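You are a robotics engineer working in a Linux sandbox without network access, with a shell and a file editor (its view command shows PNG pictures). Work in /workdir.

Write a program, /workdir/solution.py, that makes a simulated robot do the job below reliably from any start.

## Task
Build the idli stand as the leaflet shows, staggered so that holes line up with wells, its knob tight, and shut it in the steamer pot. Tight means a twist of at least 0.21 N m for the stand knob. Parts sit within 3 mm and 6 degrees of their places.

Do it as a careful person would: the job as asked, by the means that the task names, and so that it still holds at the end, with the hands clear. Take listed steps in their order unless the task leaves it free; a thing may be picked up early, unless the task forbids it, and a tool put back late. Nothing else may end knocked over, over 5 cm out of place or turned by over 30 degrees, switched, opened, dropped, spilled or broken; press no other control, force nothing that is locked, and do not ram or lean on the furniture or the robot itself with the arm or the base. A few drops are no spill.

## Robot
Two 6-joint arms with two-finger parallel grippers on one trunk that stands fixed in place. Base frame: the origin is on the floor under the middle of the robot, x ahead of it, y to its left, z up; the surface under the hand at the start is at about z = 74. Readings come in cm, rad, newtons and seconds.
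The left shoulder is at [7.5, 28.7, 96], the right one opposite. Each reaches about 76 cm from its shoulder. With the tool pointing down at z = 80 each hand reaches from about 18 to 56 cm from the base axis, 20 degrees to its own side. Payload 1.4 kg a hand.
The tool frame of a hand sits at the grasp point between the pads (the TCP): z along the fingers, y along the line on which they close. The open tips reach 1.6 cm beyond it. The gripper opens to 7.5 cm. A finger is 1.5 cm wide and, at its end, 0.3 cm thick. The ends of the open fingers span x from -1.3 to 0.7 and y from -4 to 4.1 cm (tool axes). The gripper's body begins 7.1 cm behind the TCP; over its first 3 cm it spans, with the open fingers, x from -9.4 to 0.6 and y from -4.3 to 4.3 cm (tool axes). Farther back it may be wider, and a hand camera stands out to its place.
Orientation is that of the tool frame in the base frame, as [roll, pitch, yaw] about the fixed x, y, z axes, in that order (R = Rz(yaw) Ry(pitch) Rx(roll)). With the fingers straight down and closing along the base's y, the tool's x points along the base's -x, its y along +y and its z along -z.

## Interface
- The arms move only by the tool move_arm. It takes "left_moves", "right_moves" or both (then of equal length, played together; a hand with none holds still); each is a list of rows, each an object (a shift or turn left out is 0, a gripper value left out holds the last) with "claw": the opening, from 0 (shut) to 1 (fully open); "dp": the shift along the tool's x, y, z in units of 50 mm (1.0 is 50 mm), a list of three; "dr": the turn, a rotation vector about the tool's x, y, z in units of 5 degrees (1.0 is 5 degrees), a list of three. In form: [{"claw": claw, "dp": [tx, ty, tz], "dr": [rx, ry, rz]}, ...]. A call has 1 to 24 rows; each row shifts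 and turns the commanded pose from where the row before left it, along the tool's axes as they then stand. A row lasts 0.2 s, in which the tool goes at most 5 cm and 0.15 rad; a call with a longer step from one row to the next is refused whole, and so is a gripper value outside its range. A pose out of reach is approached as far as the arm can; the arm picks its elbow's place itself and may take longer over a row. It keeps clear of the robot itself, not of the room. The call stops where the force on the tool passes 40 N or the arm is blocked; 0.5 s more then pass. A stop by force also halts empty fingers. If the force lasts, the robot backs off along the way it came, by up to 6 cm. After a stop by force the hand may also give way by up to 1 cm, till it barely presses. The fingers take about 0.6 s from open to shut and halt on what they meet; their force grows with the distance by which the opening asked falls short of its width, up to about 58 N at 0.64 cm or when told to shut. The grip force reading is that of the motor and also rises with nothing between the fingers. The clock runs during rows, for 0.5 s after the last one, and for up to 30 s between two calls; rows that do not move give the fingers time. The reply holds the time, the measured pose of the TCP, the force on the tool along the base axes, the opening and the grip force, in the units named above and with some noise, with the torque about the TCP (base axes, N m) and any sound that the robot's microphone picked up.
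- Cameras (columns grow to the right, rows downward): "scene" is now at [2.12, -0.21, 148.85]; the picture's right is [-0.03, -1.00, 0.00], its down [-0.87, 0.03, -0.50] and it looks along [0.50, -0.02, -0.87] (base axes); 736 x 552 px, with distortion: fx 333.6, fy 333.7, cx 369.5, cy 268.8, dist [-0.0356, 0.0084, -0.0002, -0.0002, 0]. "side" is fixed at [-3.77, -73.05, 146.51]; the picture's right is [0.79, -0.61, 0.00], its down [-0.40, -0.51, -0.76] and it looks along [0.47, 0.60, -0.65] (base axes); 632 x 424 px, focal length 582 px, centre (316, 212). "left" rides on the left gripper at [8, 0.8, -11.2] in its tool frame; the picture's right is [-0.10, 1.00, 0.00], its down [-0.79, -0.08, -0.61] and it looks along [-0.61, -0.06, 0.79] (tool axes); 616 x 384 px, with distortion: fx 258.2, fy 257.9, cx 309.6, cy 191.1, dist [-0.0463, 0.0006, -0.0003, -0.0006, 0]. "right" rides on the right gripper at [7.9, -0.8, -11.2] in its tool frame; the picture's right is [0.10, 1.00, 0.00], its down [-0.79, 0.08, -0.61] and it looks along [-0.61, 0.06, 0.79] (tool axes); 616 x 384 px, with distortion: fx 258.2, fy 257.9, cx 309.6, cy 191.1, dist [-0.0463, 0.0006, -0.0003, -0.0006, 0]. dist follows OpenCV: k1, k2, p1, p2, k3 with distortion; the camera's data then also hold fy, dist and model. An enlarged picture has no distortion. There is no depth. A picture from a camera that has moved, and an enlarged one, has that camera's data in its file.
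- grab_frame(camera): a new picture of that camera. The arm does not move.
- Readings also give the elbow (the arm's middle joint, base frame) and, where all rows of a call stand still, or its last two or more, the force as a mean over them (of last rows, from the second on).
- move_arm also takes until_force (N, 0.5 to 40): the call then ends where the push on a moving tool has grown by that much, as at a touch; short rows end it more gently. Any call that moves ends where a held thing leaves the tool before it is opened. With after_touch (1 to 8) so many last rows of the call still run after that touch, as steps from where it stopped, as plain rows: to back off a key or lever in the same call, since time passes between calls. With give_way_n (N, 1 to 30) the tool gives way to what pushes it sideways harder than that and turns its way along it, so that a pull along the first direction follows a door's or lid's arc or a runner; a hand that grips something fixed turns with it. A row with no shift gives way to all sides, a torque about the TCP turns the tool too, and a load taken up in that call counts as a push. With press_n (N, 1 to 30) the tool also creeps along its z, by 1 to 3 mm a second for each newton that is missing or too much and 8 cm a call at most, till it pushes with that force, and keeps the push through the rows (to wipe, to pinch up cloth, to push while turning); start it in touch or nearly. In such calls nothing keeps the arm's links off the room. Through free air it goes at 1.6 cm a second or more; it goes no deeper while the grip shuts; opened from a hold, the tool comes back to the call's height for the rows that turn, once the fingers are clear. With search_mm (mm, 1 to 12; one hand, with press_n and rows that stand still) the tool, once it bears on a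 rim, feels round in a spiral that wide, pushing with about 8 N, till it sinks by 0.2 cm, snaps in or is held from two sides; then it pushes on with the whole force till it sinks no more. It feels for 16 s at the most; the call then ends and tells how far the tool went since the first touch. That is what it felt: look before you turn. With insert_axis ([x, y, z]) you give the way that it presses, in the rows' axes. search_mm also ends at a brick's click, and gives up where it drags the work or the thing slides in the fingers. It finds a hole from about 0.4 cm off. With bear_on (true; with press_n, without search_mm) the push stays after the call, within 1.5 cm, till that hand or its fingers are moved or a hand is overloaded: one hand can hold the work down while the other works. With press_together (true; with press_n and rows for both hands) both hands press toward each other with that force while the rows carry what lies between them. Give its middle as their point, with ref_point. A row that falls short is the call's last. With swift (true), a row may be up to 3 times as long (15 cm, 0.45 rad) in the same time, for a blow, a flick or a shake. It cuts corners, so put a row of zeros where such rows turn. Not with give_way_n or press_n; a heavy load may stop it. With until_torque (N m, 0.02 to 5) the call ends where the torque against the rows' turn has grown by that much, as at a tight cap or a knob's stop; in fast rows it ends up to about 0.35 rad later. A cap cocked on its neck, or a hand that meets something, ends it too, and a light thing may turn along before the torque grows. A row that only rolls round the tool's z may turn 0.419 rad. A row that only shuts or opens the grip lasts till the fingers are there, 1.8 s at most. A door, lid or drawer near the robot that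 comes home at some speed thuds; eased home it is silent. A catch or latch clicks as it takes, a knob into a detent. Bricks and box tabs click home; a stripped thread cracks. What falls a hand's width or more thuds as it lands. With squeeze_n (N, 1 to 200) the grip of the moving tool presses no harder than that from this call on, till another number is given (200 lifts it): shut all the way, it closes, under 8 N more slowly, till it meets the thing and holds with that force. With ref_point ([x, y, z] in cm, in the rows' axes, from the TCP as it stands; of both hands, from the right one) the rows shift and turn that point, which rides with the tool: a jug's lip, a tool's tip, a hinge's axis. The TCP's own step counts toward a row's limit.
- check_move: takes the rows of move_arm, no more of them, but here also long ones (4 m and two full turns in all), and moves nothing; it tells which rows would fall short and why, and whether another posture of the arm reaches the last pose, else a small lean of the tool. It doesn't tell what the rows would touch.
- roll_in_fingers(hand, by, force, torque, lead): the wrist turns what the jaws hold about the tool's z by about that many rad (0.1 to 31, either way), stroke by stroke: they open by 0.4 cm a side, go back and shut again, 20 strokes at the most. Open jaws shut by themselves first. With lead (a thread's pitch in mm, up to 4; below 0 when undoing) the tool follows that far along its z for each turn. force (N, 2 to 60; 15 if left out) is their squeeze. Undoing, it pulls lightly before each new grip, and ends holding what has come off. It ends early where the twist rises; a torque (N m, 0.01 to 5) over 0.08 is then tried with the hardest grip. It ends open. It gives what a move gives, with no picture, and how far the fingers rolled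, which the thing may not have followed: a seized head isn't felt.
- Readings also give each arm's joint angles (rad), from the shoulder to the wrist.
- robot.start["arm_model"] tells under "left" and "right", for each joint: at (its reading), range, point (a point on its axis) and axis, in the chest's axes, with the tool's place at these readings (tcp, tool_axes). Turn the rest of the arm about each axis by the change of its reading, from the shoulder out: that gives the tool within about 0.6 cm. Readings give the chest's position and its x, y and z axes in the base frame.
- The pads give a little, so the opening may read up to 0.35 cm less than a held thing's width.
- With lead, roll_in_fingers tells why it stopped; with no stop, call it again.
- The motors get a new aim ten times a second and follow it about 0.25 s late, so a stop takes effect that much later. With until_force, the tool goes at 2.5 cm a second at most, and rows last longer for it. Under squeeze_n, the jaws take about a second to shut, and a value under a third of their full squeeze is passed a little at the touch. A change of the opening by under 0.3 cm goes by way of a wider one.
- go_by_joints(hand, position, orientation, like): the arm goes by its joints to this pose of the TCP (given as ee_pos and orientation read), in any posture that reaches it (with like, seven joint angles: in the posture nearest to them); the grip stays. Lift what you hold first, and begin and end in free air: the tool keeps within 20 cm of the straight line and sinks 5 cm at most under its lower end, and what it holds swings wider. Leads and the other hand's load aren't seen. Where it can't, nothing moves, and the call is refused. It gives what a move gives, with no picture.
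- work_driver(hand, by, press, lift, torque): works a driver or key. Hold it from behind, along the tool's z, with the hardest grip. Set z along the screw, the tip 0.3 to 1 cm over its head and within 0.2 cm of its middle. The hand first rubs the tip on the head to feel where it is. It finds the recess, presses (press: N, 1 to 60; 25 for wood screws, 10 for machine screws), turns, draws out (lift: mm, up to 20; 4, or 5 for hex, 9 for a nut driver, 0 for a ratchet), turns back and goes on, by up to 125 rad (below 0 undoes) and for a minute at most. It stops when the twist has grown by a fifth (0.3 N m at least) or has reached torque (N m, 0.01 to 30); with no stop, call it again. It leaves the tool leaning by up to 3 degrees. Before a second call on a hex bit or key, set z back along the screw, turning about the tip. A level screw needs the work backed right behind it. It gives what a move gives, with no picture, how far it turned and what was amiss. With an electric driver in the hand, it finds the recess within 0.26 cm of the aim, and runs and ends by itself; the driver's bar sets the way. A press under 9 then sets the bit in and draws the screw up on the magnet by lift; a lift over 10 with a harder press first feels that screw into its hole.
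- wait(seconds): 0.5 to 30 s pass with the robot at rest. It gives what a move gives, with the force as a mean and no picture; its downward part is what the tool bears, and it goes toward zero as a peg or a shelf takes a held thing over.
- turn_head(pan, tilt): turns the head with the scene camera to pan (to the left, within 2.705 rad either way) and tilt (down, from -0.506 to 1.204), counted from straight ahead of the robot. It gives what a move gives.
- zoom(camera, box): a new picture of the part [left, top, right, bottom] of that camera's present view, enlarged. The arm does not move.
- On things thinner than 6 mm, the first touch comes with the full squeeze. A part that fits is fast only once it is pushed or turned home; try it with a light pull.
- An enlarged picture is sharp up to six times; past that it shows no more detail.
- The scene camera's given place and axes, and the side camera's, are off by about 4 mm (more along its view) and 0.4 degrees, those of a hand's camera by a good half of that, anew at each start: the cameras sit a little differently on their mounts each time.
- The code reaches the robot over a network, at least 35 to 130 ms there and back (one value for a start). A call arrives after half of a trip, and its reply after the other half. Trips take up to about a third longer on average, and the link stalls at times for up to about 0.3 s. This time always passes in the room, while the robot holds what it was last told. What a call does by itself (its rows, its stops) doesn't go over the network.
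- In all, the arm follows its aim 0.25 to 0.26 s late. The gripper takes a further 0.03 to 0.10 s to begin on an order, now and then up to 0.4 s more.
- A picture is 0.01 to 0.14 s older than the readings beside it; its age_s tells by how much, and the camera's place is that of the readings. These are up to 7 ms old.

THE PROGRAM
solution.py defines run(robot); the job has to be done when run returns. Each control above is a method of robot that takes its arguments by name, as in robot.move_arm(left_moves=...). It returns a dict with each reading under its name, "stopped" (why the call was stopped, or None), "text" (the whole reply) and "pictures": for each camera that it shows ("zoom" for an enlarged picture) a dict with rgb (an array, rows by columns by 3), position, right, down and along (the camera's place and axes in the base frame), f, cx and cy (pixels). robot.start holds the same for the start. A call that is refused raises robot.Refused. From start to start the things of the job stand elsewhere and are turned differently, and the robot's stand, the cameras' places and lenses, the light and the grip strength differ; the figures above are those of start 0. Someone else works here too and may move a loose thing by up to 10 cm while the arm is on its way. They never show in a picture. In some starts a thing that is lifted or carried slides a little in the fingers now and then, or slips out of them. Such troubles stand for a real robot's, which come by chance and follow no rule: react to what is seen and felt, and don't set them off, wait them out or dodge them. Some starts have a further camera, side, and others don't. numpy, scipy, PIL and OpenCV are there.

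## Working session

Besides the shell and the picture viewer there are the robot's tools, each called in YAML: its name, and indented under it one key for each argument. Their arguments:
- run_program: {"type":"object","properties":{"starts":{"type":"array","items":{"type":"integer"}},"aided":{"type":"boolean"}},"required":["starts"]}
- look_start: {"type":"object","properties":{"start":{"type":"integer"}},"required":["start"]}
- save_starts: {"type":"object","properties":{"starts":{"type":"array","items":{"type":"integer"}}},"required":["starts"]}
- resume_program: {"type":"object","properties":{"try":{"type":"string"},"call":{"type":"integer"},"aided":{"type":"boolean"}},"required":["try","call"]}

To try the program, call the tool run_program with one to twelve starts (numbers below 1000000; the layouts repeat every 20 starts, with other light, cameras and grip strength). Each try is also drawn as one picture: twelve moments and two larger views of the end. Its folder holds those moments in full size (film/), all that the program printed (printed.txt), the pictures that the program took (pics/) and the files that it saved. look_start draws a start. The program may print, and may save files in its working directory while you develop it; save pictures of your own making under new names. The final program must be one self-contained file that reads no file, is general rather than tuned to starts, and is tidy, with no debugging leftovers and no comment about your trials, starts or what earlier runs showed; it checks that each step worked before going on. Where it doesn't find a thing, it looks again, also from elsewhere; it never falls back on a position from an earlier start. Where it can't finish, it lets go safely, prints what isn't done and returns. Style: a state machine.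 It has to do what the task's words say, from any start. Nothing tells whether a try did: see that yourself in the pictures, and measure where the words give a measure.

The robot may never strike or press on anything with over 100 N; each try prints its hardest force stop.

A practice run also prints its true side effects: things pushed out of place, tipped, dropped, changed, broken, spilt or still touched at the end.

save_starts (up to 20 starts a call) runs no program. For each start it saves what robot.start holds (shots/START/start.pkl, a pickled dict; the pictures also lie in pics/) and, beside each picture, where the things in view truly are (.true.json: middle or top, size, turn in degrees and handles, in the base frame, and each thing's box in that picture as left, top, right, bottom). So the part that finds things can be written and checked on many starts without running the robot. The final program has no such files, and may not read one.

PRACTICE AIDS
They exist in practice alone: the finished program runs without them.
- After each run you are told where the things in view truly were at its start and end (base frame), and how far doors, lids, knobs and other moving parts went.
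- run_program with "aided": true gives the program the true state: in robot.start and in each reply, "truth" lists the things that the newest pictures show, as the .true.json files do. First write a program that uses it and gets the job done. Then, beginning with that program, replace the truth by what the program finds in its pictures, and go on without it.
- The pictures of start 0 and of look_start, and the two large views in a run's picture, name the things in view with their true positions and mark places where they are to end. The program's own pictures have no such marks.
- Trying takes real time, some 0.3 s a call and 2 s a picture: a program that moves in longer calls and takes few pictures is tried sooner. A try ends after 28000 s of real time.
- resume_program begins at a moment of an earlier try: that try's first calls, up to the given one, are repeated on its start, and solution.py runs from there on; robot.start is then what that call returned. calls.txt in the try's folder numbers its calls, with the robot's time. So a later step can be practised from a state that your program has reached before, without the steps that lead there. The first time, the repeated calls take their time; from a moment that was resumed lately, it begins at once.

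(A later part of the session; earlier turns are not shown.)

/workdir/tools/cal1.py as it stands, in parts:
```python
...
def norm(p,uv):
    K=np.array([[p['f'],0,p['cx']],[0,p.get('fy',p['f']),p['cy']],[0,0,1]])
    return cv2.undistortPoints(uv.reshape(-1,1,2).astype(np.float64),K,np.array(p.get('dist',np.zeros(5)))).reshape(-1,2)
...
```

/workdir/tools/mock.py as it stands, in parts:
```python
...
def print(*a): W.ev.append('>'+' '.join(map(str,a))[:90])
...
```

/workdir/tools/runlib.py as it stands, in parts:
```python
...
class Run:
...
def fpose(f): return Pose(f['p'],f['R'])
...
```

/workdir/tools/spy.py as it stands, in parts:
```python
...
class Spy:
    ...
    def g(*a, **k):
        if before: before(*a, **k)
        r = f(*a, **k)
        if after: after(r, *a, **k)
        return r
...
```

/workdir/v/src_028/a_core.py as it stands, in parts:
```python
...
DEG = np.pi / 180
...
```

```bash
cd /workdir && cat src/d_arm.py; cat v/r1.py; cat v/reg.py
```

```text
# ---------------------------------------------------------------- the arms

FULL_OPENING = 7.5
STIFFNESS = np.array([8000, 8000, 8000, 1000, 1000, 1000])  # N cm to the rad
STICTION = np.array([2.5, 5.5, 3.5, 4.3, 3.8, 3.5]) / 1000  # how far friction keeps a joint behind its command
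TIP = np.array([0.7, 0.0, 1.6])  # between the fingers' foremost corners, in the TCP's frame

# Joint offsets, base shift, camera shift, camera turn and the give of four joints under gravity.
ERROR_MEAN = np.r_[np.zeros(15), np.array([0.2, 0.3, 0.5, 0.1]) * DEG]
ERROR_SIGMA = np.r_[np.array([0.7, 1, 1, 4, 3, 4]) * DEG, 1.5, 1, 1, [0.3] * 3,
                    [0.3 * DEG] * 3, np.array([0.2, 0.5, 0.4, 0.3]) * DEG]


class Arm:
    """One arm with its gripper and camera. Poses given to it are those of the fingers' tip.

    load is the thing that it holds, with its pose in the tip's frame; way_out is the pose to which
    it has to withdraw before it may go anywhere else.
    """

    def __init__(self, robot, side):
        self.robot, self.side = robot, side
        start = robot.start
        axis = start["arm_model"][side]["point"][0]
        self.base = np.array([axis[0], axis[1], 0.0]) + start["chest position"]
        self.error = ERROR_MEAN.copy()
        self.take_readings(start)
        self.aim, self.goal = self.reading, self.pose
        self.trim = np.zeros(6)
        self.weight = 0.0
        self.load = self.way_out = None
        self.parked = self.adrift = self.shaking = False
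        self.mount = self.reading.inverse() @ picture_pose(start["pictures"][side])
        self.lens = View(start["pictures"][side], Pose(np.zeros(3)))

    def take_readings(self, reply):
        turn = Rotation.from_euler("xyz", reply[self.side + "_orientation"])
        self.reading = Pose(reply[self.side + "_ee_pos"], turn.as_matrix())
        self.opening = reply[self.side + "_gripper_width"]
        self.angles = list(reply[self.side + "_joint angles"])
        self.torque = np.array(reply[self.side + "_wrist_torque"])
        self.stopped = reply["stopped"] or ("out of reach" if "out of reach" in reply["text"] else None)

    # From the motors' readings to true poses and back.

    @staticmethod
    def joint_errors(q, error):
        fore = q[1] + q[2]
        hand = np.sin(fore + q[3]) * np.cos(q[4])
        elbow = 0.98 * np.sin(fore) - 0.24 * np.cos(fore) + 0.3 * hand
        loads = np.array([1.3 * np.sin(q[1]) + elbow, elbow, hand, np.sin(q[4])])
        return error[:6] + np.r_[0, loads * error[15:], 0]

    def true_tcp(self, reading, error):
        q = arm_joints(self.base, reading)
        return arm_frames(self.base + error[6:9], q + self.joint_errors(q, error))[-1]

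    def true_mount(self, error):
        return self.mount.nudged(error[9:15])

    def camera_pose(self, reading, error):
        return self.true_tcp(reading, error) @ self.true_mount(error)

    def joints_for(self, pose):
        """The motors' angles that bring the tip to a pose."""
        q = arm_joints(self.base + self.error[6:9], pose @ Pose(-TIP))
        return q - self.joint_errors(q - self.error[:6], self.error)

    def margin(self, pose):
        """How far the nearest joint stays from its end at a pose; below 0 out of reach."""
        q = self.joints_for(pose)
        return min((q - JOINT_LOW).min(), (JOINT_HIGH - q).min())

    @property
    def pose(self):
        return self.true_tcp(self.reading, self.error) @ Pose(TIP)

    @property
    def eye(self):
        """The camera's pose in the tip's frame."""
        return Pose(-TIP) @ self.true_mount(self.error)

    # Moving.

    def aim_for(self, pose, weight, ways=0.0):
        """The command for a pose, led by what the soft joints give to a weight and to friction.

        ways tells for each joint, from -1 to 1, which way it is turning.
        """
        q = self.joints_for(pose.nudged(self.trim))
        shoulder, elbow, pitch, wrist, tcp = arm_frames(self.base, q)
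        hinges = [(shoulder, 1), (elbow, 1), (pitch, 1), (pitch, 0), (wrist, 2)]
        lift = [np.cross(frame.R[:, axis], tcp.apply(TIP) - frame.p)[2] for frame, axis in hinges]
        return arm_frames(self.base, q + ways * STICTION + weight * np.r_[0, lift] / STIFFNESS)[-1]

    def rows_through(self, aims):
        steps = [last.inverse() @ aim for last, aim in zip([self.aim] + aims, aims)]
        return [{"dp": (step.p / 5).tolist(), "dr": (to_rotvec(step.R) / (5 * DEG)).tolist()} for step in steps]

    def allows(self, poses):
        """Asks the robot whether the arm can pass through the poses."""
        rows = self.rows_through([self.aim_for(pose, self.weight) for pose in poses[::-len(poses) // 20][::-1]])
        return "fall short" not in self.robot.check_move(**{self.side + "_moves": rows})["text"]

    def send(self, rows, **options):
        self.take_readings(self.robot.move_arm(**{self.side + "_moves": rows}, **options))
        self.parked, self.shaking = False, True
        lost = self.load if self.load and self.opening < max(self.load.kind.width - 0.9, 0.15) else None
        if lost:
            self.load, self.weight = None, 0.0
        if self.stopped:
            self.goal, self.trim, self.weight, self.adrift = self.pose, np.zeros(6), max(self.weight, 0.0), True
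            self.aim = self.aim_for(self.goal, self.weight)
        if lost:
            raise Trouble(f"the {lost.kind.name} has slipped out of the fingers")
        if self.stopped and "until_torque" not in options:
            raise Trouble(f"the {self.side} arm was stopped: {self.stopped}")

    def realign(self):
        """After a stop the robot's own aim is not known; in free air this sets it anew."""
        angles = Rotation.from_matrix(self.aim.R).as_euler("xyz")
        self.take_readings(self.robot.go_by_joints(hand=self.side, position=self.aim.p.tolist(),
                                                   orientation=angles.tolist(), like=self.angles))
        self.adrift = False

    def follow(self, poses, opening=None, stride=4.8, **options):
        """Passes through the poses, one to a row, or in more rows where the command's step exceeds the stride."""
        aims, angles, ways = [], arm_joints(self.base, self.reading), np.zeros(6)
        for pose in poses:
            before, angles = angles, self.joints_for(pose)
            ways = np.clip(ways + (angles - before) / 0.002, -1, 1)
            last = aims[-1] if aims else self.aim
            twist = self.aim_for(pose, self.weight, ways).twist_from(last)
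            count = int(max(np.linalg.norm(twist[:3]) / stride, np.linalg.norm(twist[3:]) / 0.145)) + 1
            aims += [last.nudged(twist * (k + 1) / count) for k in range(count)]
        self.goal = poses[-1]
        for first in range(0, len(aims), 24):
            rows = self.rows_through(aims[first:first + 24])
            self.aim = aims[first:first + 24][-1]
            if opening is not None:
                rows[0]["claw"] = opening / FULL_OPENING
            self.send(rows, **options)
            if self.stopped:
                return

    def slide(self, to, speed=8.0, **options):
        """Goes straight to a pose, at a speed in cm a second."""
        twist = to.twist_from(self.goal)
        length = max(np.linalg.norm(twist[:3]), 25 * np.linalg.norm(twist[3:]))
        count = int(length / (0.2 * speed)) + 1
        self.follow([self.goal.nudged(twist * (k + 1) / count) for k in range(count)], **options)

    @property
    def lag(self):
        """The twist from where the tip is to where it should be."""
        return self.goal.twist_from(self.pose)

    def turn_about(self, point, angle, step=8 * DEG, **options):
        """Swings the hand about the upright through a point."""
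        angles = np.linspace(0, angle, int(abs(angle) / step) + 2)[1:]
        self.follow([Pose(point, rot_z(a)) @ self.goal.shifted(-point) for a in angles], **options)

    def settle(self, within=0.07, tries=4):
        """In free air, leads the command by what the joints fall short, till the tip is at its goal."""
        for _ in range(tries):
            miss = np.linalg.norm(self.lag[:3] * [1, 1, 0.5])
            if miss < within:
                break
            if miss > 2.5:
                raise Trouble(f"something holds the {self.side} arm back")
            self.trim = self.trim + (0.5 if miss < 0.25 else 0.9) * self.lag
            self.follow([self.goal] * 2)

    def sink(self, pose, heights, axis=UP):
        """Comes down through some heights over a pose, in free air up to the last, learning from each step."""
        for height in heights:
            self.trim = self.trim + np.clip(0.4 * self.lag, -0.5, 0.5)
            self.slide(pose.shifted(height * axis), 5)

    def bear(self, weight):
        """Takes up a weight in newtons where the hand is; below 0 it presses down."""
        for step in np.linspace(self.weight, weight, int(np.ceil(abs(weight - self.weight) / 7.5)) + 1)[1:]:
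            slight, self.weight = abs(step - self.weight) < 0.5, step
            if not slight:
                self.follow([self.goal], stride=0.8)

    def most_press(self, pose):
        """The hardest push at a pose whose command lies near enough not to be taken for a blocked arm."""
        slack = self.aim_for(pose, 0.0).p - self.aim_for(pose, -20.0).p
        return 20.0 * 10.5 / np.linalg.norm(slack)

    def grip(self, opening, **options):
        self.send([{"claw": opening / FULL_OPENING}, {}], **options)

    def release(self, opening):
        """Opens the fingers, if need be again after a stop."""
        self.load, self.weight = None, 0.0
        for _ in range(3):
            with contextlib.suppress(Trouble):
                self.follow([self.goal] * 3, opening)
            if self.opening > opening - 0.5:
                return
        raise Trouble(f"the {self.side} fingers don't open")

    @property
    def load_pose(self):
        return self.pose @ self.load.pose

    def tip_for(self, pose):
        """The tip's pose that brings the load to a pose."""
        return pose @ self.load.pose.inverse()

    # Looking.

    def look(self, point, radius):
        """An enlarged view of a ball about a point, taken once the hand has come to rest."""
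        if self.shaking:
            time.sleep(0.3)
            self.shaking = False
        self.lens.pose = self.camera_pose(self.reading, self.error)
        picture = take_picture(self.robot, self.side, self.lens, point, radius)
        self.reading = picture_pose(picture) @ self.mount.inverse()
        return View(picture, self.camera_pose(self.reading, self.error))

    def calibrate(self, sightings):
        """Fits the arm's errors to pairs of a reading and the camera's true pose."""
        noise = np.r_[[0.1] * 3, [0.15 * DEG] * 3]

        def misfit(error):
            misses = [self.camera_pose(reading, error).twist_from(seen) / noise for reading, seen in sightings]
            return np.r_[np.concatenate(misses), (error - ERROR_MEAN) / ERROR_SIGMA]

        fit = least_squares(misfit, self.error, x_scale=ERROR_SIGMA, loss="soft_l1", f_scale=2.0)
        self.error = fit.x
        self.goal = self.true_tcp(self.aim, self.error) @ Pose(TIP)
        return np.abs(fit.fun[:6 * len(sightings)]).reshape(-1, 6).max(1)


def take_picture(robot, camera, lens, point=None, radius=None):
    if point is None:
        return robot.grab_frame(camera=camera)["pictures"][camera]
    half = np.clip(radius * lens.scale(point), lens.size[1] / 12, lens.size[1] / 2) * lens.size / lens.size[1]
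    middle = np.clip(lens.project(point), half, lens.size - half)
    box = np.r_[middle - half, middle + half]
    return robot.zoom(camera=camera, box=[int(round(v)) for v in box])["pictures"]["zoom"]


class Head:
    """The scene camera; level is the correction that its given pose needs."""

    def __init__(self, robot):
        self.robot = robot
        self.level = Pose(np.zeros(3))
        self.lens = View(robot.start["pictures"]["scene"], picture_pose(robot.start["pictures"]["scene"]))

    def look(self, point=None, radius=None):
        picture = take_picture(self.robot, "scene", self.lens, point, radius)
        view = View(picture, self.level @ picture_pose(picture))
        if point is None:
            self.lens = view
        return view

    def correct(self, by):
        self.level = by @ self.level
        self.lens.pose = by @ self.lens.pose


exec(open('/workdir/tools/runlib.py').read())
np.set_printoptions(precision=2,suppress=True,linewidth=200)
def setup(name,c,side,tipp,sw,tilt,load=None,seen=None,opening=None):
    R=Run(name); j=replay(R,c); arm=j.arms[side=='right']
    arm.goal=Pose(tipp,hand_axes(bearing(np.array(tipp)-arm.base)+sw*DEG,tilt*DEG)); arm.parked=False
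    if load: arm.load=Thing(load,arm.goal.shifted(-3*UP).inverse()@Pose(seen)); j.taken=Thing(load,Pose(seen))
    if opening: arm.opening=opening
    return j,arm
CASES=[('028_start175',360,'right',[25.44,24.88,79.1],45,40,PLATE,[25.41,24.94,75.7]),
 ('028_start161',464,'left',[21.22,-31.54,79.48],-37.4,51,KNOB,[21.25,-31.48,74.78])]
if __name__=='__main__':
  for c in CASES:
    j,arm=setup(*c); print(c[0],'margin',arm.margin(arm.goal),arm.joints_for(arm.goal))
    for dz in (0,3,6,9,12,15,20):
        p=arm.goal.shifted(dz*UP); room=j.scene.room([t for t in j.scene.things if flat(t.p-j.taken.p)<1.5])
        print('  up',dz,'margin %.2f'%arm.margin(p),'gap %.2f'%room.clearance(arm,p,hand_balls(2),arm.load.pose.apply(arm.load.kind.hull)),arm.joints_for(p))
exec(open('/workdir/tools/runlib.py').read())
import gc,re
for n in sys.argv[1:]:
    if not os.path.exists(f'runs/{n}/dev.pkl'): continue
    R=Run(n); L=open(f'runs/{n}/log.txt').read().split('\n'); bad=0
    for c in R.dev['states']:
        i=L.index('    state at call %d'%c); old=L[i+1].strip()
        try:
            j=replay(R,c); sc=j.scene
            new=' '.join(map(str,('scene tiers', sc.tiers, 'top_spacer', sc.top_spacer, 'covered', sc.covered, 'plates', len(sc.plates), 'spacers', len(sc.spacers), 'knob', bool(sc.knob))))
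        except Exception as e: new=repr(e)
        if new!=old: print(n,c,[(a,x,y) for a,x,y in zip(old.split()[:-1],old.split()[1:],new.split()[1:]) if x!=y] or new,[(t.kind.name,t.p.round(1)) for t in sc.small_parts],flush=True)
        del j; gc.collect()
    print(n,'done',len(R.dev['states']),flush=True)
```

```bash
cd /workdir && cat tools/runlib.py; cat tools/spy.py; cat src/c_things.py | sed -n 1,103p; ls runs | tail -14
```

```text
exec(open('/workdir/tools/data.py').read())
import zlib,os
class Run:
    def __init__(s,name):
        s.d=f'/workdir/runs/{name}'; s.dev=pickle.loads(zlib.decompress(open(s.d+'/dev.pkl','rb').read())); s.fits=s.dev['fits']
        calls=[l.split() for l in open(s.d+'/calls.txt')]; pc=[int(c[0]) for c in calls if c[3] in('zoom','grab_frame')]
        files=sorted([f for f in os.listdir(s.d+'/pics') if f.endswith('.png') and not f.startswith('000')],key=lambda f:int(f.split('_')[0]))
        s.n=(len(pc),len(files)); s.files=dict(zip(pc[-len(files):] if s.dev['states'] and 'resumed' in name else pc,files))
    def view(s,f):
        p=s.d+'/pics/'+s.files[f['call']]; j=json.load(open(p[:-3]+'json')); j['rgb']=cv2.imread(p)[...,::-1]
        return View(j,Pose(f['vp'],f['vR']))
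    def at(s,call,tag=''): return [f for f in s.fits if f['call']==call and tag in f['tag']]
def fpose(f): return Pose(f['p'],f['R'])
def gpose(f): return Pose(f['gp'],f['gR'])
def show(run,call,k=1):
    F=run.at(call); v=run.view(F[0]); im=np.ascontiguousarray(np.clip(v.rgb,0,255).astype(np.uint8)); im=cv2.resize(im,None,fx=k,fy=k,interpolation=cv2.INTER_CUBIC); seen=set()
    for f in F:
        if f['tag'] in seen: continue
        seen.add(f['tag'])
        px=v.project(fpose(f).apply(HOLES)) if f['tag']=='holes' else eval(f['tag']).in_picture(v,fpose(f))[1]
        for x,y in px: cv2.circle(im,(int(round((x+.5)*k*8-4)),int(round((y+.5)*k*8-4))),12,(0,255,0) if len(seen)==1 else (255,0,0),-1,cv2.LINE_AA,3)
    return im[::-1,::-1] if v.pose.R[2,1]>0 else im
class ReplayHead:
    """serves the recorded head pictures of the survey that began at a call"""
    def __init__(s,run,call):
        st=run.dev['states'][call]; s.level=Pose(*st['level']); s.pics=[]; c=call+1
        while c in run.files and c<call+30:
            p=run.d+'/pics/'+run.files[c]; j=json.load(open(p[:-3]+'json')); j['rgb']=cv2.imread(p)[...,::-1]; s.pics.append(View(j,s.level@picture_pose(j))); c+=1
        s.lens=View(run.dev['start']['pictures']['scene'],Pose(*st['lens'])); s.k=0; s.asked=0
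    def look(s,point=None,radius=None):
        s.k+=1; s.asked+=1
        if s.k<=4: return s.pics[s.k-1]
        ok=[v for v in s.pics if v.pose.p[2]>140 and v.inside(v.project(point),.8*min(radius*v.scale(point),270))]
        return max(ok,key=lambda v:v.focal[0]) if ok else s.pics[0]
class Stub:
    def __init__(s,start): s.start=start
def replay(run,call):
    st=run.dev['states'][call]; job=Job(Stub(run.dev['start'])); P=lambda t:t and Pose(*t); K={k.name:k for k in (LYING_SPACER,SPACER,PLATE,KNOB,LID,STAND,BUILT_STAND)}
    job.head=ReplayHead(run,call); job.back,job.stagger=st['back'],P(st['stagger']); vars(job).update(st['flags']); job.uncalibrated=[]
    job.delivery=st['delivery'] and getattr(job,st['delivery'],None); job.taken=st['taken'] and Thing(K[st['taken'][0]],P(st['taken'][1]))
    for a,d in zip(job.arms,st['arms']):
        vars(a).update(d); a.aim,a.goal,a.reading=P(d['aim']),P(d['goal']),P(d['reading']); a.load=d['load'] and Thing(K[d['load'][0]],P(d['load'][1])); a.allows=lambda poses:True
    job.scene=Scene(job.head,job.back); job.scene.overviews=ReplayHead(run,min(run.dev["states"])).pics[:1]+job.scene.overviews; return job


# ======================= dev logging
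import builtins, pickle
np.set_printoptions(precision=2, suppress=True, linewidth=220)
_log = open('log.txt', 'w'); _T0 = time.time(); FITS = []; STATES = {}
LIMIT = globals().get('LIMIT', 1500)
def log(*a): builtins.print(*a, file=_log, flush=True)
class Halt(BaseException): pass
class Spy:
    def __init__(s, robot, n=0):
        s.r = robot; s.start = robot.start; s.Refused = robot.Refused; s.n = n; s.t = robot.start['time']; s.truth = robot.start.get('truth') or []; s.pic = 0
    def __getattr__(s, name):
        def call(**kw):
            s.n += 1
            try: r = getattr(s.r, name)(**kw)
            except s.Refused as e: log('  REFUSED', s.n, name, e); raise
            s.t = r.get('time') or s.t
            if r.get('pictures'): s.pic = s.n
            if r.get('pictures') and 'truth' in r: s.truth = r['truth']
            extra = [l for l in r['text'].split('\n') if l and not l.startswith(('left_', 'right_', 'left joints', 'right joints', 'chest', 'head', 'time', 'stops so far'))]
            if name not in ('zoom', 'grab_frame') and (r.get('stopped') or extra) and 'every row is in reach' not in r['text']: log('  !', s.n, name, r.get('stopped'), extra)
            if s.t > LIMIT: raise Halt
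            return r
        return call
TN = {'lying spacer': 'spacer sleeve', 'spacer': 'spacer sleeve', 'plate': 'idli plate', 'knob': 'stand knob', 'lid': 'steamer lid', 'pot': 'steamer pot', 'stand': 'idli stand', 'built stand': 'stand knob'}
def err(kind, pose):
    T = [t for t in SPY.truth if t['name'] == TN.get(kind.name)]
    if not T: return ''
    f = lambda t: np.r_[t['centre'][:2], t['foot_top_z'][1] - (HUB_HEIGHT if kind is PLATE else kind.body[-1][1])]
    t = min(T, key=lambda t: np.linalg.norm(f(t) - pose.p))
    return 'ERR %s%s tilt %s' % (pose.p - f(t), ' yaw %.0f' % (wrap(pose.yaw - (t['yaw'] + 30) * DEG, PLATE_PERIOD) / DEG) if kind is PLATE else '', t.get('tilt'))
def ps(pose): return '%s yaw %.0f lean %.1f' % (pose.p, pose.yaw / DEG, pose.lean / DEG)
def st(arm, pose=None): return stance(arm, pose or arm.goal) * [1, 1 / DEG, 1, 1 / DEG, 1 / DEG]
def wrapm(cls, name, before=None, after=None):
    f = getattr(cls, name)
    def g(*a, **k):
        if before: before(*a, **k)
        r = f(*a, **k)
        if after: after(r, *a, **k)
        return r
    g.__name__ = name; setattr(cls, name, g)
VERBOSE = [False]
def keep(tag, view, guess, sigma, reach, r):
    FITS.append(dict(tag=tag, call=getattr(view, 'call', 0), vp=view.pose.p, vR=view.pose.R, gp=guess.p, gR=guess.R, sigma=sigma, reach=reach, p=r[0].p, R=r[0].R, share=r[1]))
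    if VERBOSE[0]: log('      fit', tag, 'pic', getattr(view, 'call', 0), 'moved', r[0].p - guess.p, 'lean %.1f yaw %.0f' % (r[0].lean / DEG, r[0].yaw / DEG), 'share %.2f' % r[1])
wrapm(View, '__init__', after=lambda r, v, *a: setattr(v, 'call', SPY.pic))
ONAME = {id(ROD): 'ROD', id(ROD_TIP): 'ROD_TIP', id(ROD_IN_HUB): 'ROD_IN_HUB', id(THREADED_SPACER): 'THREADED_SPACER', id(BARE_SEAT): 'BARE_SEAT'}
for _k in 'SPACER LYING_SPACER PLATE KNOB LID POT STAND'.split():
    ONAME.setdefault(id(globals()[_k].outline), _k + '.outline'); ONAME.setdefault(id(globals()[_k].handle), _k + '.handle')
    if globals()[_k] in NEAR_RIM: ONAME[id(NEAR_RIM[globals()[_k]])] = 'NEAR_RIM[%s]' % _k
wrapm(Outline, 'fit', after=lambda r, o, *a: keep(ONAME.get(id(o), '?'), *a, r))
def save_state(job):
    pp = lambda p: p and (p.p, p.R)
    STATES[SPY.n] = dict(level=pp(job.head.level), lens=pp(job.head.lens.pose), back=job.back, stagger=pp(job.stagger),
        flags={k: v for k, v in vars(job).items() if isinstance(v, (bool, int, float, np.bool_)) and k != 'back'}, taken=job.taken and (job.taken.kind.name, pp(job.taken.pose)), delivery=job.delivery and job.delivery.__name__,
        arms=[dict(error=a.error, aim=pp(a.aim), goal=pp(a.goal), trim=a.trim, weight=a.weight, parked=a.parked, reading=pp(a.reading), opening=a.opening, load=a.load and (a.load.kind.name, pp(a.load.pose))) for a in job.arms])
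def enter(name):
    def f(job, *a):
        VERBOSE[0] = name not in ('look', 'begin', 'search')
        log('== %s call %d t %.0f real %.0f cpu %.0f' % (name, SPY.n, SPY.t, time.time() - _T0, time.process_time()), *a)
        if name == 'pick': log('   ', job.plan[0].kind.name, job.plan[0].p, job.plan[1].side, st(job.plan[1], job.plan[2]), '->', job.delivery.__name__)
    return f
for _n in 'begin calibrate look search pick thread restagger draw_near put_in_pot cover set_aside reach_knob screw tighten recover give_up finish'.split(): wrapm(Job, _n, before=enter(_n))
def scene_start(sc, *a):
    if JOB[0] and not JOB[0].uncalibrated: save_state(JOB[0]); log('    state at call', SPY.n)
def scene_log(r, sc, *a):
    log('    scene tiers', sc.tiers, 'top_spacer', sc.top_spacer, 'covered', sc.covered, 'plates', len(sc.plates), 'spacers', len(sc.spacers), 'knob', bool(sc.knob))
    seen = []
    for t in [t for t in (sc.stand, sc.top_plate, sc.top_knob, sc.pot, sc.lid, sc.knob) if t] + sc.spacers + sc.plates:
        key = (t.kind.name, *np.round(t.p * 2))
        if not any(k[0] == key[0] and np.abs(np.subtract(k[1:], key[1:])).max() <= 1 for k in LAST) or t is sc.top_plate: log('      ', t.kind.name, ps(t.pose))
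        seen.append(key)
    LAST[:] = seen
LAST = []; JOB = [None]
wrapm(Scene, '__init__', before=scene_start); wrapm(Scene, 'gather', after=scene_log)
wrapm(Job, 'sight', after=lambda r, j, arm, t: log('    sight', t.kind.name, r.p, 'off', r.p - t.p, err(t.kind, r)))
wrapm(Job, 'track', after=lambda r, j, arm, v: log('    track', r, ps(arm.load_pose), err(arm.load.kind, arm.load_pose)))
wrapm(Job, 'find_rod', after=lambda r, j, arm: log('    rod', r, 'off', r - j.scene.stand.p - ROD_TOP * UP, st(arm), err(STAND, Pose(r - ROD_TOP * UP))))
wrapm(Job, 'line_up', after=lambda r, j, arm, *a: log('    lined', arm.load_pose.p - r.p))
wrapm(Job, 'slip_on', after=lambda r, j, arm, at: log('    slip_on', r, arm.load_pose.p - at.p))
wrapm(Arm, 'take_readings', after=lambda r, a, reply: setattr(a, 'force', np.array(reply[a.side + '_force'])))
wrapm(Arm, 'bear', after=lambda r, a, w: log('    bear %.1f' % w, SPY.n, lagtxt(a)))
wrapm(Arm, 'release', after=lambda r, a, w: log('    release', SPY.n, 'opening %.2f' % a.opening, lagtxt(a)))
lagtxt = lambda a: '%s lag %s F %s T %s' % (a.pose.p, a.lag / [1, 1, 1, DEG, DEG, DEG], a.force, a.torque)
wrapm(Arm, 'settle', after=lambda r, a, *k: log('    settle', SPY.n, lagtxt(a), 'trim', a.trim[:3]))
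wrapm(Arm, 'slide', after=lambda r, a, *k, **kw: log('    slide', SPY.n, lagtxt(a)))
wrapm(Arm, 'turn_about', after=lambda r, a, p, ang, *k, **kw: log('    turn %.0f' % (ang / DEG), SPY.n, lagtxt(a)))
wrapm(Arm, 'grip', after=lambda r, a, *k, **kw: log('    grip', SPY.n, 'opening %.2f' % a.opening, lagtxt(a)))
wrapm(Arm, 'calibrate', after=lambda r, a, s: log('    cal', a.side, r, a.error / np.r_[[DEG] * 6, [1] * 6, [DEG] * 7] if len(s) > 5 else ''))
def resume(job, s):
    P = lambda t: t and Pose(*t); K = {k.name: k for k in (LYING_SPACER, SPACER, PLATE, KNOB, LID, STAND, BUILT_STAND)}
    job.head.level, job.head.lens.pose, job.back, job.stagger = P(s['level']), P(s['lens']), s['back'], P(s['stagger'])
    vars(job).update(s['flags']); job.uncalibrated = []; job.delivery = s['delivery'] and getattr(job, s['delivery']); job.taken = s['taken'] and Thing(K[s['taken'][0]], P(s['taken'][1]))
    for a, d in zip(job.arms, s['arms']):
        vars(a).update(d); a.aim, a.goal, a.reading = P(d['aim']), P(d['goal']), P(d['reading']); a.load = d['load'] and Thing(K[d['load'][0]], P(d['load'][1]))
    Job.begin = lambda self: self.look
    job.scene = type('Before', (), dict(overviews=[]))
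def made(r, job, robot):
    JOB[0] = job
    if 'RESUME' in globals(): resume(job, RESUME)
wrapm(Job, '__init__', after=made)
_run = run
def run(robot):
    global SPY
    SPY = Spy(robot, globals().get('CALL', 0))
    if 'RESUME' in globals(): SPY.start = START
    try: _run(SPY)
    except Halt: builtins.print('dev halt')
    except Exception:
        import traceback; log(traceback.format_exc()); builtins.print('CRASH', traceback.format_exc()[-400:])
    finally:
        log('END call %d t %.0f real %.0f cpu %.0f' % (SPY.n, SPY.t, time.time() - _T0, time.process_time()))
        s0 = dict(SPY.start, pictures={k: dict(p, rgb=np.zeros_like(p['rgb'])) for k, p in SPY.start['pictures'].items()})
        import zlib
        open('dev.pkl', 'wb').write(zlib.compress(pickle.dumps(dict(fits=FITS, states=STATES, start=s0))))
wrapm(Scene, 'find_fallen', after=lambda r, sc: log('    fallen?', [(t.kind.name, ps(t.pose)) for t in sc.plates + [sc.lid] if t and t.pose.lean > 5 * DEG]) if any(t and t.pose.lean > 5 * DEG for t in sc.plates + [sc.lid]) else None)
# ---------------------------------------------------------------- the things

ROD_TOP = 16.3
COLLAR_TOP = 1.6
SPACER_HEIGHT = 2.0
HUB_HEIGHT = 1.3
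TIER = SPACER_HEIGHT + HUB_HEIGHT
TIERS = 4
KNOB_SEAT = COLLAR_TOP + TIERS * TIER
THREAD_LENGTH = 0.6  # from where the knob rests on the thread to its seat
WELL_DEPTH = 1.0
PLATE_RADIUS = 7.65
POT_RIM = 15.5
POT_FLOOR = 0.4
LID_SEAT = 14.7
STAGGER, PLATE_PERIOD = 60 * DEG, 120 * DEG
WELLS = [4.35 * heading(angle * DEG) + 0.02 * UP for angle in (60, 180, 300)]
HOLES = np.array([radius * heading((angle + group) * DEG) + 0.1 * UP for group in (0, 120, 240)
                  for radius, angle in [(4.0, 0), (5.2, -8), (5.2, 8), (6.4, -14), (6.4, 0), (6.4, 14)]])


class Kind:
    """A round part; heights count from its foot, a plate's from the foot of its hub.

    body lists (radius, top) of upright cylinders that enclose it and hull (radius, height) of the
    rings that lead when it is carried. outline is what the head sees of it and handle what a hand's
    camera sees. The fingers' tips take it at the height grip, where it is width thick; they open
    wider by slack.
    """

    def __init__(self, name, body, hull=(), outline=None, handle=None, grip=0.0, width=0.0, squeeze=0.0, weight=0.0,
                 slack=1.5):
        self.name, self.body, self.outline, self.handle = name, body, outline, handle or outline
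        self.grip, self.width, self.squeeze, self.weight = grip, width, squeeze, weight
        self.hull = np.vstack([np.zeros((0, 3))] + [ring(r, z, 20 if r > 2 else 4) for r, z in hull])
        self.radius = max(radius for radius, _ in body)
        self.opening, self.small = width + slack, self.radius < 2


ROD_END = [(0.197, 16.3, 0, 0, 180), (0.197, 16.3, 0, 90, 180)]
ROD = Outline(0.025, ROD_END + [(0.287, 14.7, 0, 0, 70), (0.287, 14.7, 0, 5, 65)], [(0.29, 14.0, 16.1)])
ROD_IN_HUB = Outline(0.03, ROD_END + [(0.88, KNOB_SEAT, 0, 0, 150)], [(0.29, 15.0, 16.1), (0.9, 13.8, 14.7)])
ROD_TIP = Outline(0.025, ROD_END, [(0.283, 15.0, 16.1)] * 2)
THREADED_SPACER = Outline(0.04, [(0.765, 1.97, 0, 0, 150)], [(0.792, 0.3, 1.9)])
BARE_SEAT = Outline(0.04, [(0.377, 0, 0, 0, 100)], [(0.293, 0.2, 1.9)])
SPACER = Kind(
    "spacer", [(0.8, SPACER_HEIGHT)], [(0.8, 0)],
    Outline(0.06, [(0.762, 1.97, 0, 0, 180), (0.395, 1.97, 0, 0, 180)]),
    Outline(0.04, [(0.783, 1.97, 0, 0, 180), (0.377, 1.97, 0, 0, 180), (0.795, 0, 0, 0, 80)], [(0.792, 0.1, 1.9)]),
    grip=1.1, width=1.6, squeeze=30, weight=0.2)
LYING_SPACER = Kind(  # its heights count from its middle
    "lying spacer", [(1.25, 0.8)], [(1.2, -0.76)],
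    LyingOutline(0.06, 0.78, 1.98, yawed(range(-90, 90, 10))), LyingOutline(0.05, 0.78, 1.98, yawed([-8, 0, 8])),
    grip=-0.6, width=1.6, squeeze=30, weight=0.2, slack=2.2)
PLATE = Kind(
    "plate", [(PLATE_RADIUS, 0.3), (0.9, HUB_HEIGHT)], [(PLATE_RADIUS, -0.2), (6.0, -WELL_DEPTH)],
    Outline(0.08, discs=[(well, 2.635) for well in WELLS], turns=yawed(range(-60, 60, 3))),
    grip=0.4, width=1.8, squeeze=50, weight=1.3)
KNOB = Kind(
    "knob", [(1.5, 3.3)], [(1.0, 0)],
    Outline(0.1, [(1.315, 2.962, 0.16, 90, 180), (1.478, 1.874, 0, 0, 80)], [(1.51, 1.95, 2.85)]),
    Outline(0.06, [(1.315, 2.962, 0.16, 90, 180), (1.478, 1.874, 0, 0, 80), (0.874, 0, 0, 0, 80)],
            [(1.51, 1.95, 2.85), (0.851, 0.1, 1.0)]),
    grip=1.7, width=3.0, squeeze=40, weight=0.2)
LID = Kind(
    "lid", [(9.1, 1.6), (7.5, 3.2), (5.0, 4.7), (1.7, 8.0)], [(9.1, 0)],
    Outline(0.1, [(8.99, 0.885, 0.123, 0, 130), (8.99, 0.885, -0.123, 0, 110), (1.22, 7.22, 0.35, 80, 180)]),
    Outline(0.04, [(1.228, 7.185, 0.35, 90, 180), (1.354, 6.27, 0.2, 0, 90)], [(1.56, 6.5, 7.1)]),
    grip=6.0, width=3.2, squeeze=50, weight=2.2)
POT = Kind(
    "pot", [(9.1, POT_RIM)], outline=Outline(0.1, [(8.895, 15.44, 0.174, 0, 180), (8.895, 15.44, -0.174, 0, 180)]))
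POT_HANDLE = Kind("pot handle", [(2.4, 13.5)])
STAND = Kind(
    "stand", [(5.6, 0.6), (1.0, COLLAR_TOP), (0.8, ROD_TOP)], [(5.6, 0), (PLATE_RADIUS, 2.6)],
    Outline(0.08, [(5.41, 0.33, 0, 0, 180), (0.82, 1.66, 0, 0, 130)], [(0.29, 4, 16)]), ROD,
    grip=ROD_TOP - 1.2, width=0.6, squeeze=58, weight=1.0)
BUILT_STAND = Kind(  # its heights count from the foot of its knob
    "built stand", [(PLATE_RADIUS, -1.0), (1.5, 3.3)], [(5.6, -KNOB_SEAT), (PLATE_RADIUS, -12.0), (PLATE_RADIUS, -6.0)],
    KNOB.handle, grip=1.9, width=3.0, squeeze=58, weight=6.3)


class Thing:
    def __init__(self, kind, pose):
        self.kind, self.pose = kind, pose

    @property
    def p(self):
        return self.pose.p

    def cylinders(self):
        return [(*self.pose.apply(top * UP)[:2], radius, self.pose.apply(top * UP)[2] + radius * np.sin(self.pose.lean))
                for radius, top in self.kind.body]


def plate_height(tier):
    """Of a plate's hub over the stand's foot; the lowest plate is tier 1."""
    return COLLAR_TOP + tier * TIER - HUB_HEIGHT


def deviations(level, height, lean, yaw=1e-3):
    return np.array([level, level, height, lean, lean, yaw])


027_start155
027_start157
028_start160
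028_start161
028_start163
028_start165
028_start166
028_start167
028_start168
028_start169
028_start174
028_start175
028_start176
028_start177
```

```bash
cd /workdir && cat > v/s1.py <<'EOF'
exec(open('/workdir/tools/runlib.py').read())
np.set_printoptions(precision=2,suppress=True,linewidth=200)
import glob
for d in sorted(glob.glob('runs/02[5-8]_*')):
    n=os.path.basename(d)
    if not os.path.exists(d+'/dev.pkl'): continue
    R=Run(n); st=sorted(R.dev['states'])
    F=[f for f in R.fits if f['tag']=='PLATE.outline' and f['reach']==0.6 and f['vp'][2]>140]
    out=[]
    for f in F:
        if 0.38<f['share']<0.68:
            c=max([s for s in st if s<=f['call']],default=0)
            same=[g for g in F if g is not f and c<=g['call']<c+30 and g['share']>0.42]
            eye=f['vp']; s=(f['p']-eye)/np.linalg.norm(f['p']-eye)
            dup=min([(np.linalg.norm(np.cross(s,g['p']-eye)),g['share']) for g in same],default=(9,0))
            out.append('%d: %.2f z%.1f l%.0f mv%.1f dup%.1f/%.2f'%(c,f['share'],f['p'][2],fpose(f).lean/DEG,np.linalg.norm(f['p']-f['gp']),*dup))
    print(n,len(F),' | '.join(out[:6]),len(out))
EOF
python3 v/s1.py
```

```text
025_start120 125  0
025_start121 118  0
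025_start123 145 0: 0.39 z80.2 l1 mv1.6 dup0.1/0.97 | 0: 0.42 z82.0 l3 mv3.4 dup0.1/0.97 | 0: 0.49 z78.4 l4 mv4.1 dup0.2/0.97 | 0: 0.39 z80.6 l2 mv1.1 dup0.1/0.98 | 0: 0.39 z82.3 l3 mv3.0 dup0.1/0.98 | 68: 0.42 z79.4 l2 mv2.6 dup0.1/0.96 28
025_start125 110 0: 0.41 z81.3 l3 mv3.9 dup0.1/0.98 | 103: 0.44 z81.3 l3 mv3.9 dup0.1/0.98 2
025_start126 116 0: 0.41 z81.9 l3 mv3.1 dup0.0/0.98 | 147: 0.39 z82.5 l4 mv2.5 dup0.2/0.98 | 183: 0.41 z82.4 l4 mv2.5 dup0.1/0.98 3
025_start127 110 0: 0.40 z82.4 l4 mv2.6 dup0.2/0.98 | 66: 0.38 z82.5 l4 mv2.5 dup0.2/0.98 | 103: 0.41 z82.2 l4 mv2.9 dup0.1/0.98 | 144: 0.41 z82.4 l4 mv2.6 dup0.2/0.98 | 180: 0.40 z82.5 l4 mv2.5 dup0.2/0.98 5
025_start129 110 0: 0.38 z82.3 l4 mv2.7 dup0.2/0.98 | 66: 0.38 z82.2 l4 mv2.7 dup0.2/0.98 | 106: 0.41 z82.3 l4 mv2.6 dup0.2/0.98 | 145: 0.39 z82.4 l4 mv2.5 dup0.2/0.98 | 184: 0.39 z82.5 l4 mv2.4 dup0.2/0.98 | 218: 0.40 z82.4 l4 mv2.5 dup0.2/0.98 7
025_start132 150  0
025_start134 110 0: 0.38 z80.7 l2 mv4.9 dup0.1/0.98 | 108: 0.41 z80.6 l2 mv4.9 dup0.1/0.98 2
025_start136 144 0: 0.42 z81.4 l3 mv3.9 dup0.1/0.98 | 74: 0.44 z81.4 l3 mv3.8 dup0.1/0.98 | 109: 0.41 z80.7 l2 mv4.7 dup0.1/0.98 | 189: 0.40 z80.8 l2 mv4.8 dup0.1/0.98 4
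025_start138 104 0: 0.38 z81.4 l2 mv3.8 dup0.1/0.98 | 0: 0.44 z81.7 l3 mv3.4 dup0.0/0.98 | 107: 0.42 z81.7 l3 mv3.5 dup0.0/0.98 | 149: 0.42 z81.6 l3 mv3.5 dup0.0/0.98 | 185: 0.42 z80.8 l3 mv4.5 dup0.1/0.98 5
025_start153 134 0: 0.38 z81.2 l2 mv4.1 dup0.1/0.98 | 0: 0.42 z78.5 l5 mv3.7 dup0.5/0.89 | 0: 0.40 z80.9 l2 mv4.5 dup0.4/0.98 | 79: 0.42 z77.8 l4 mv4.7 dup0.1/0.89 | 79: 0.42 z80.8 l3 mv4.6 dup0.1/0.98 | 108: 0.43 z78.2 l4 mv4.2 dup0.1/0.88 23
026_start142 102 0: 0.41 z80.8 l2 mv4.4 dup0.0/0.99 | 71: 0.44 z81.5 l2 mv3.5 dup0.0/0.99 | 109: 0.41 z81.6 l3 mv3.4 dup0.0/0.99 | 147: 0.38 z81.7 l3 mv3.2 dup0.1/0.99 | 187: 0.40 z81.7 l2 mv3.3 dup0.1/0.99 | 584: 0.68 z87.8 l0 mv0.4 dup9.0/0.00 6
026_start143 130 0: 0.46 z82.5 l3 mv2.7 dup0.1/0.97 | 0: 0.49 z78.2 l4 mv4.2 dup0.5/0.95 | 0: 0.43 z82.2 l3 mv3.2 dup0.5/0.97 | 76: 0.50 z78.3 l4 mv4.1 dup0.2/0.96 | 76: 0.40 z82.1 l3 mv3.3 dup0.1/0.97 | 116: 0.40 z82.2 l3 mv3.2 dup0.1/0.97 12
026_start144 115 0: 0.38 z80.7 l2 mv4.5 dup0.2/0.98 | 73: 0.38 z80.7 l2 mv4.5 dup0.0/0.98 | 100: 0.41 z81.4 l3 mv3.7 dup0.0/0.44 | 122: 0.44 z81.5 l4 mv3.5 dup0.1/0.98 | 162: 0.39 z80.7 l2 mv4.5 dup0.0/0.98 | 194: 0.45 z81.4 l3 mv3.7 dup0.1/0.98 10
026_start148 109  0
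026_start150 118 0: 0.40 z81.7 l3 mv3.5 dup0.1/0.98 | 65: 0.38 z81.7 l3 mv3.5 dup0.0/0.98 2
026_start151 105  0
026_start152 120 0: 0.48 z82.1 l3 mv3.1 dup0.1/0.97 | 79: 0.41 z82.5 l3 mv2.7 dup0.2/0.97 2
026_start155 115  0
026_start156 112 0: 0.41 z82.4 l3 mv2.6 dup0.1/0.98 | 104: 0.39 z82.5 l3 mv2.6 dup0.2/0.98 | 237: 0.40 z82.6 l6 mv2.5 dup0.2/1.00 | 278: 0.39 z82.6 l6 mv2.5 dup0.2/1.00 | 299: 0.39 z82.5 l6 mv2.6 dup0.2/1.00 | 320: 0.39 z82.6 l6 mv2.5 dup0.0/0.42 8
026_start157 184 828: 0.54 z88.4 l2 mv1.3 dup9.0/0.00 | 828: 0.43 z77.9 l46 mv0.9 dup44.0/0.54 | 920: 0.53 z88.7 l2 mv1.8 dup9.0/0.00 | 1007: 0.54 z88.4 l2 mv1.3 dup9.0/0.00 | 1166: 0.53 z88.5 l2 mv1.5 dup9.0/0.00 | 1231: 0.51 z88.4 l2 mv1.4 dup9.0/0.00 7
026_start159 107 0: 0.42 z82.3 l5 mv2.6 dup0.2/0.98 | 161: 0.38 z81.9 l3 mv3.1 dup0.0/0.98 | 233: 0.38 z81.9 l4 mv3.0 dup0.0/0.98 | 271: 0.41 z81.8 l3 mv3.1 dup0.0/0.98 4
026_start173 126 89: 0.41 z80.7 l2 mv4.7 dup0.0/0.98 | 123: 0.41 z80.6 l2 mv4.8 dup0.1/0.98 | 146: 0.41 z80.7 l2 mv4.7 dup0.1/0.98 | 178: 0.42 z80.7 l2 mv4.7 dup0.1/0.98 | 223: 0.42 z80.7 l2 mv4.7 dup0.1/0.98 | 266: 0.41 z80.7 l2 mv4.7 dup0.1/0.98 12
027_start143 112 0: 0.46 z82.6 l3 mv2.7 dup0.1/0.97 | 0: 0.44 z77.4 l3 mv5.3 dup0.5/0.94 | 0: 0.57 z78.9 l4 mv3.3 dup0.0/0.97 | 70: 0.44 z77.2 l3 mv5.6 dup0.1/0.94 | 70: 0.57 z78.9 l4 mv3.3 dup0.0/0.97 | 128: 0.54 z78.8 l4 mv3.4 dup0.0/0.97 21
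027_start155 79  0
027_start157 112  0
028_start160 126 66: 0.39 z81.5 l3 mv3.7 dup0.1/0.98 | 110: 0.38 z81.6 l3 mv3.6 dup0.1/0.98 2
028_start161 118 0: 0.41 z80.6 l2 mv4.5 dup0.0/0.99 | 0: 0.40 z81.0 l2 mv4.1 dup0.1/0.99 | 69: 0.42 z80.9 l2 mv4.2 dup0.1/0.99 | 106: 0.44 z80.9 l2 mv4.2 dup0.1/0.99 | 129: 0.42 z80.9 l2 mv4.2 dup0.1/0.99 | 166: 0.42 z81.0 l2 mv4.0 dup0.1/0.99 9
028_start163 164 0: 0.41 z80.1 l2 mv1.7 dup0.1/0.97 | 0: 0.42 z81.9 l4 mv3.5 dup0.1/0.97 | 0: 0.41 z82.2 l3 mv3.1 dup0.1/0.97 | 69: 0.51 z78.7 l4 mv3.5 dup0.0/0.97 | 108: 0.39 z82.2 l3 mv3.1 dup0.1/0.97 | 144: 0.42 z82.2 l3 mv3.1 dup0.1/0.97 18
028_start165 128  0
028_start166 110  0
028_start167 160 0: 0.38 z82.4 l3 mv2.5 dup0.1/0.98 | 0: 0.42 z80.8 l2 mv4.6 dup0.1/0.98 | 71: 0.43 z80.7 l2 mv4.7 dup0.1/0.98 | 116: 0.43 z80.7 l2 mv4.7 dup0.0/0.42 | 139: 0.42 z80.7 l2 mv4.7 dup0.0/0.43 | 162: 0.43 z80.7 l2 mv4.7 dup0.1/0.98 20
028_start168 116  0
028_start169 110 0: 0.43 z82.4 l3 mv2.5 dup0.1/0.98 1
028_start174 146 0: 0.38 z80.9 l2 mv4.6 dup0.1/0.98 | 0: 0.39 z80.7 l2 mv4.8 dup0.1/0.98 | 109: 0.40 z80.8 l2 mv4.7 dup0.1/0.98 | 149: 0.40 z80.6 l2 mv4.9 dup0.1/0.98 4
028_start175 74  0
028_start176 129  0
028_start177 144 0: 0.48 z81.5 l3 mv3.7 dup0.1/0.98 | 69: 0.43 z80.7 l2 mv4.7 dup0.1/0.98 | 111: 0.44 z81.3 l3 mv3.9 dup0.0/0.44 | 133: 0.44 z80.7 l2 mv4.6 dup0.0/0.43 | 155: 0.43 z80.8 l2 mv4.5 dup0.1/0.98 | 179: 0.42 z82.0 l3 mv3.0 dup0.0/0.98 11
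```

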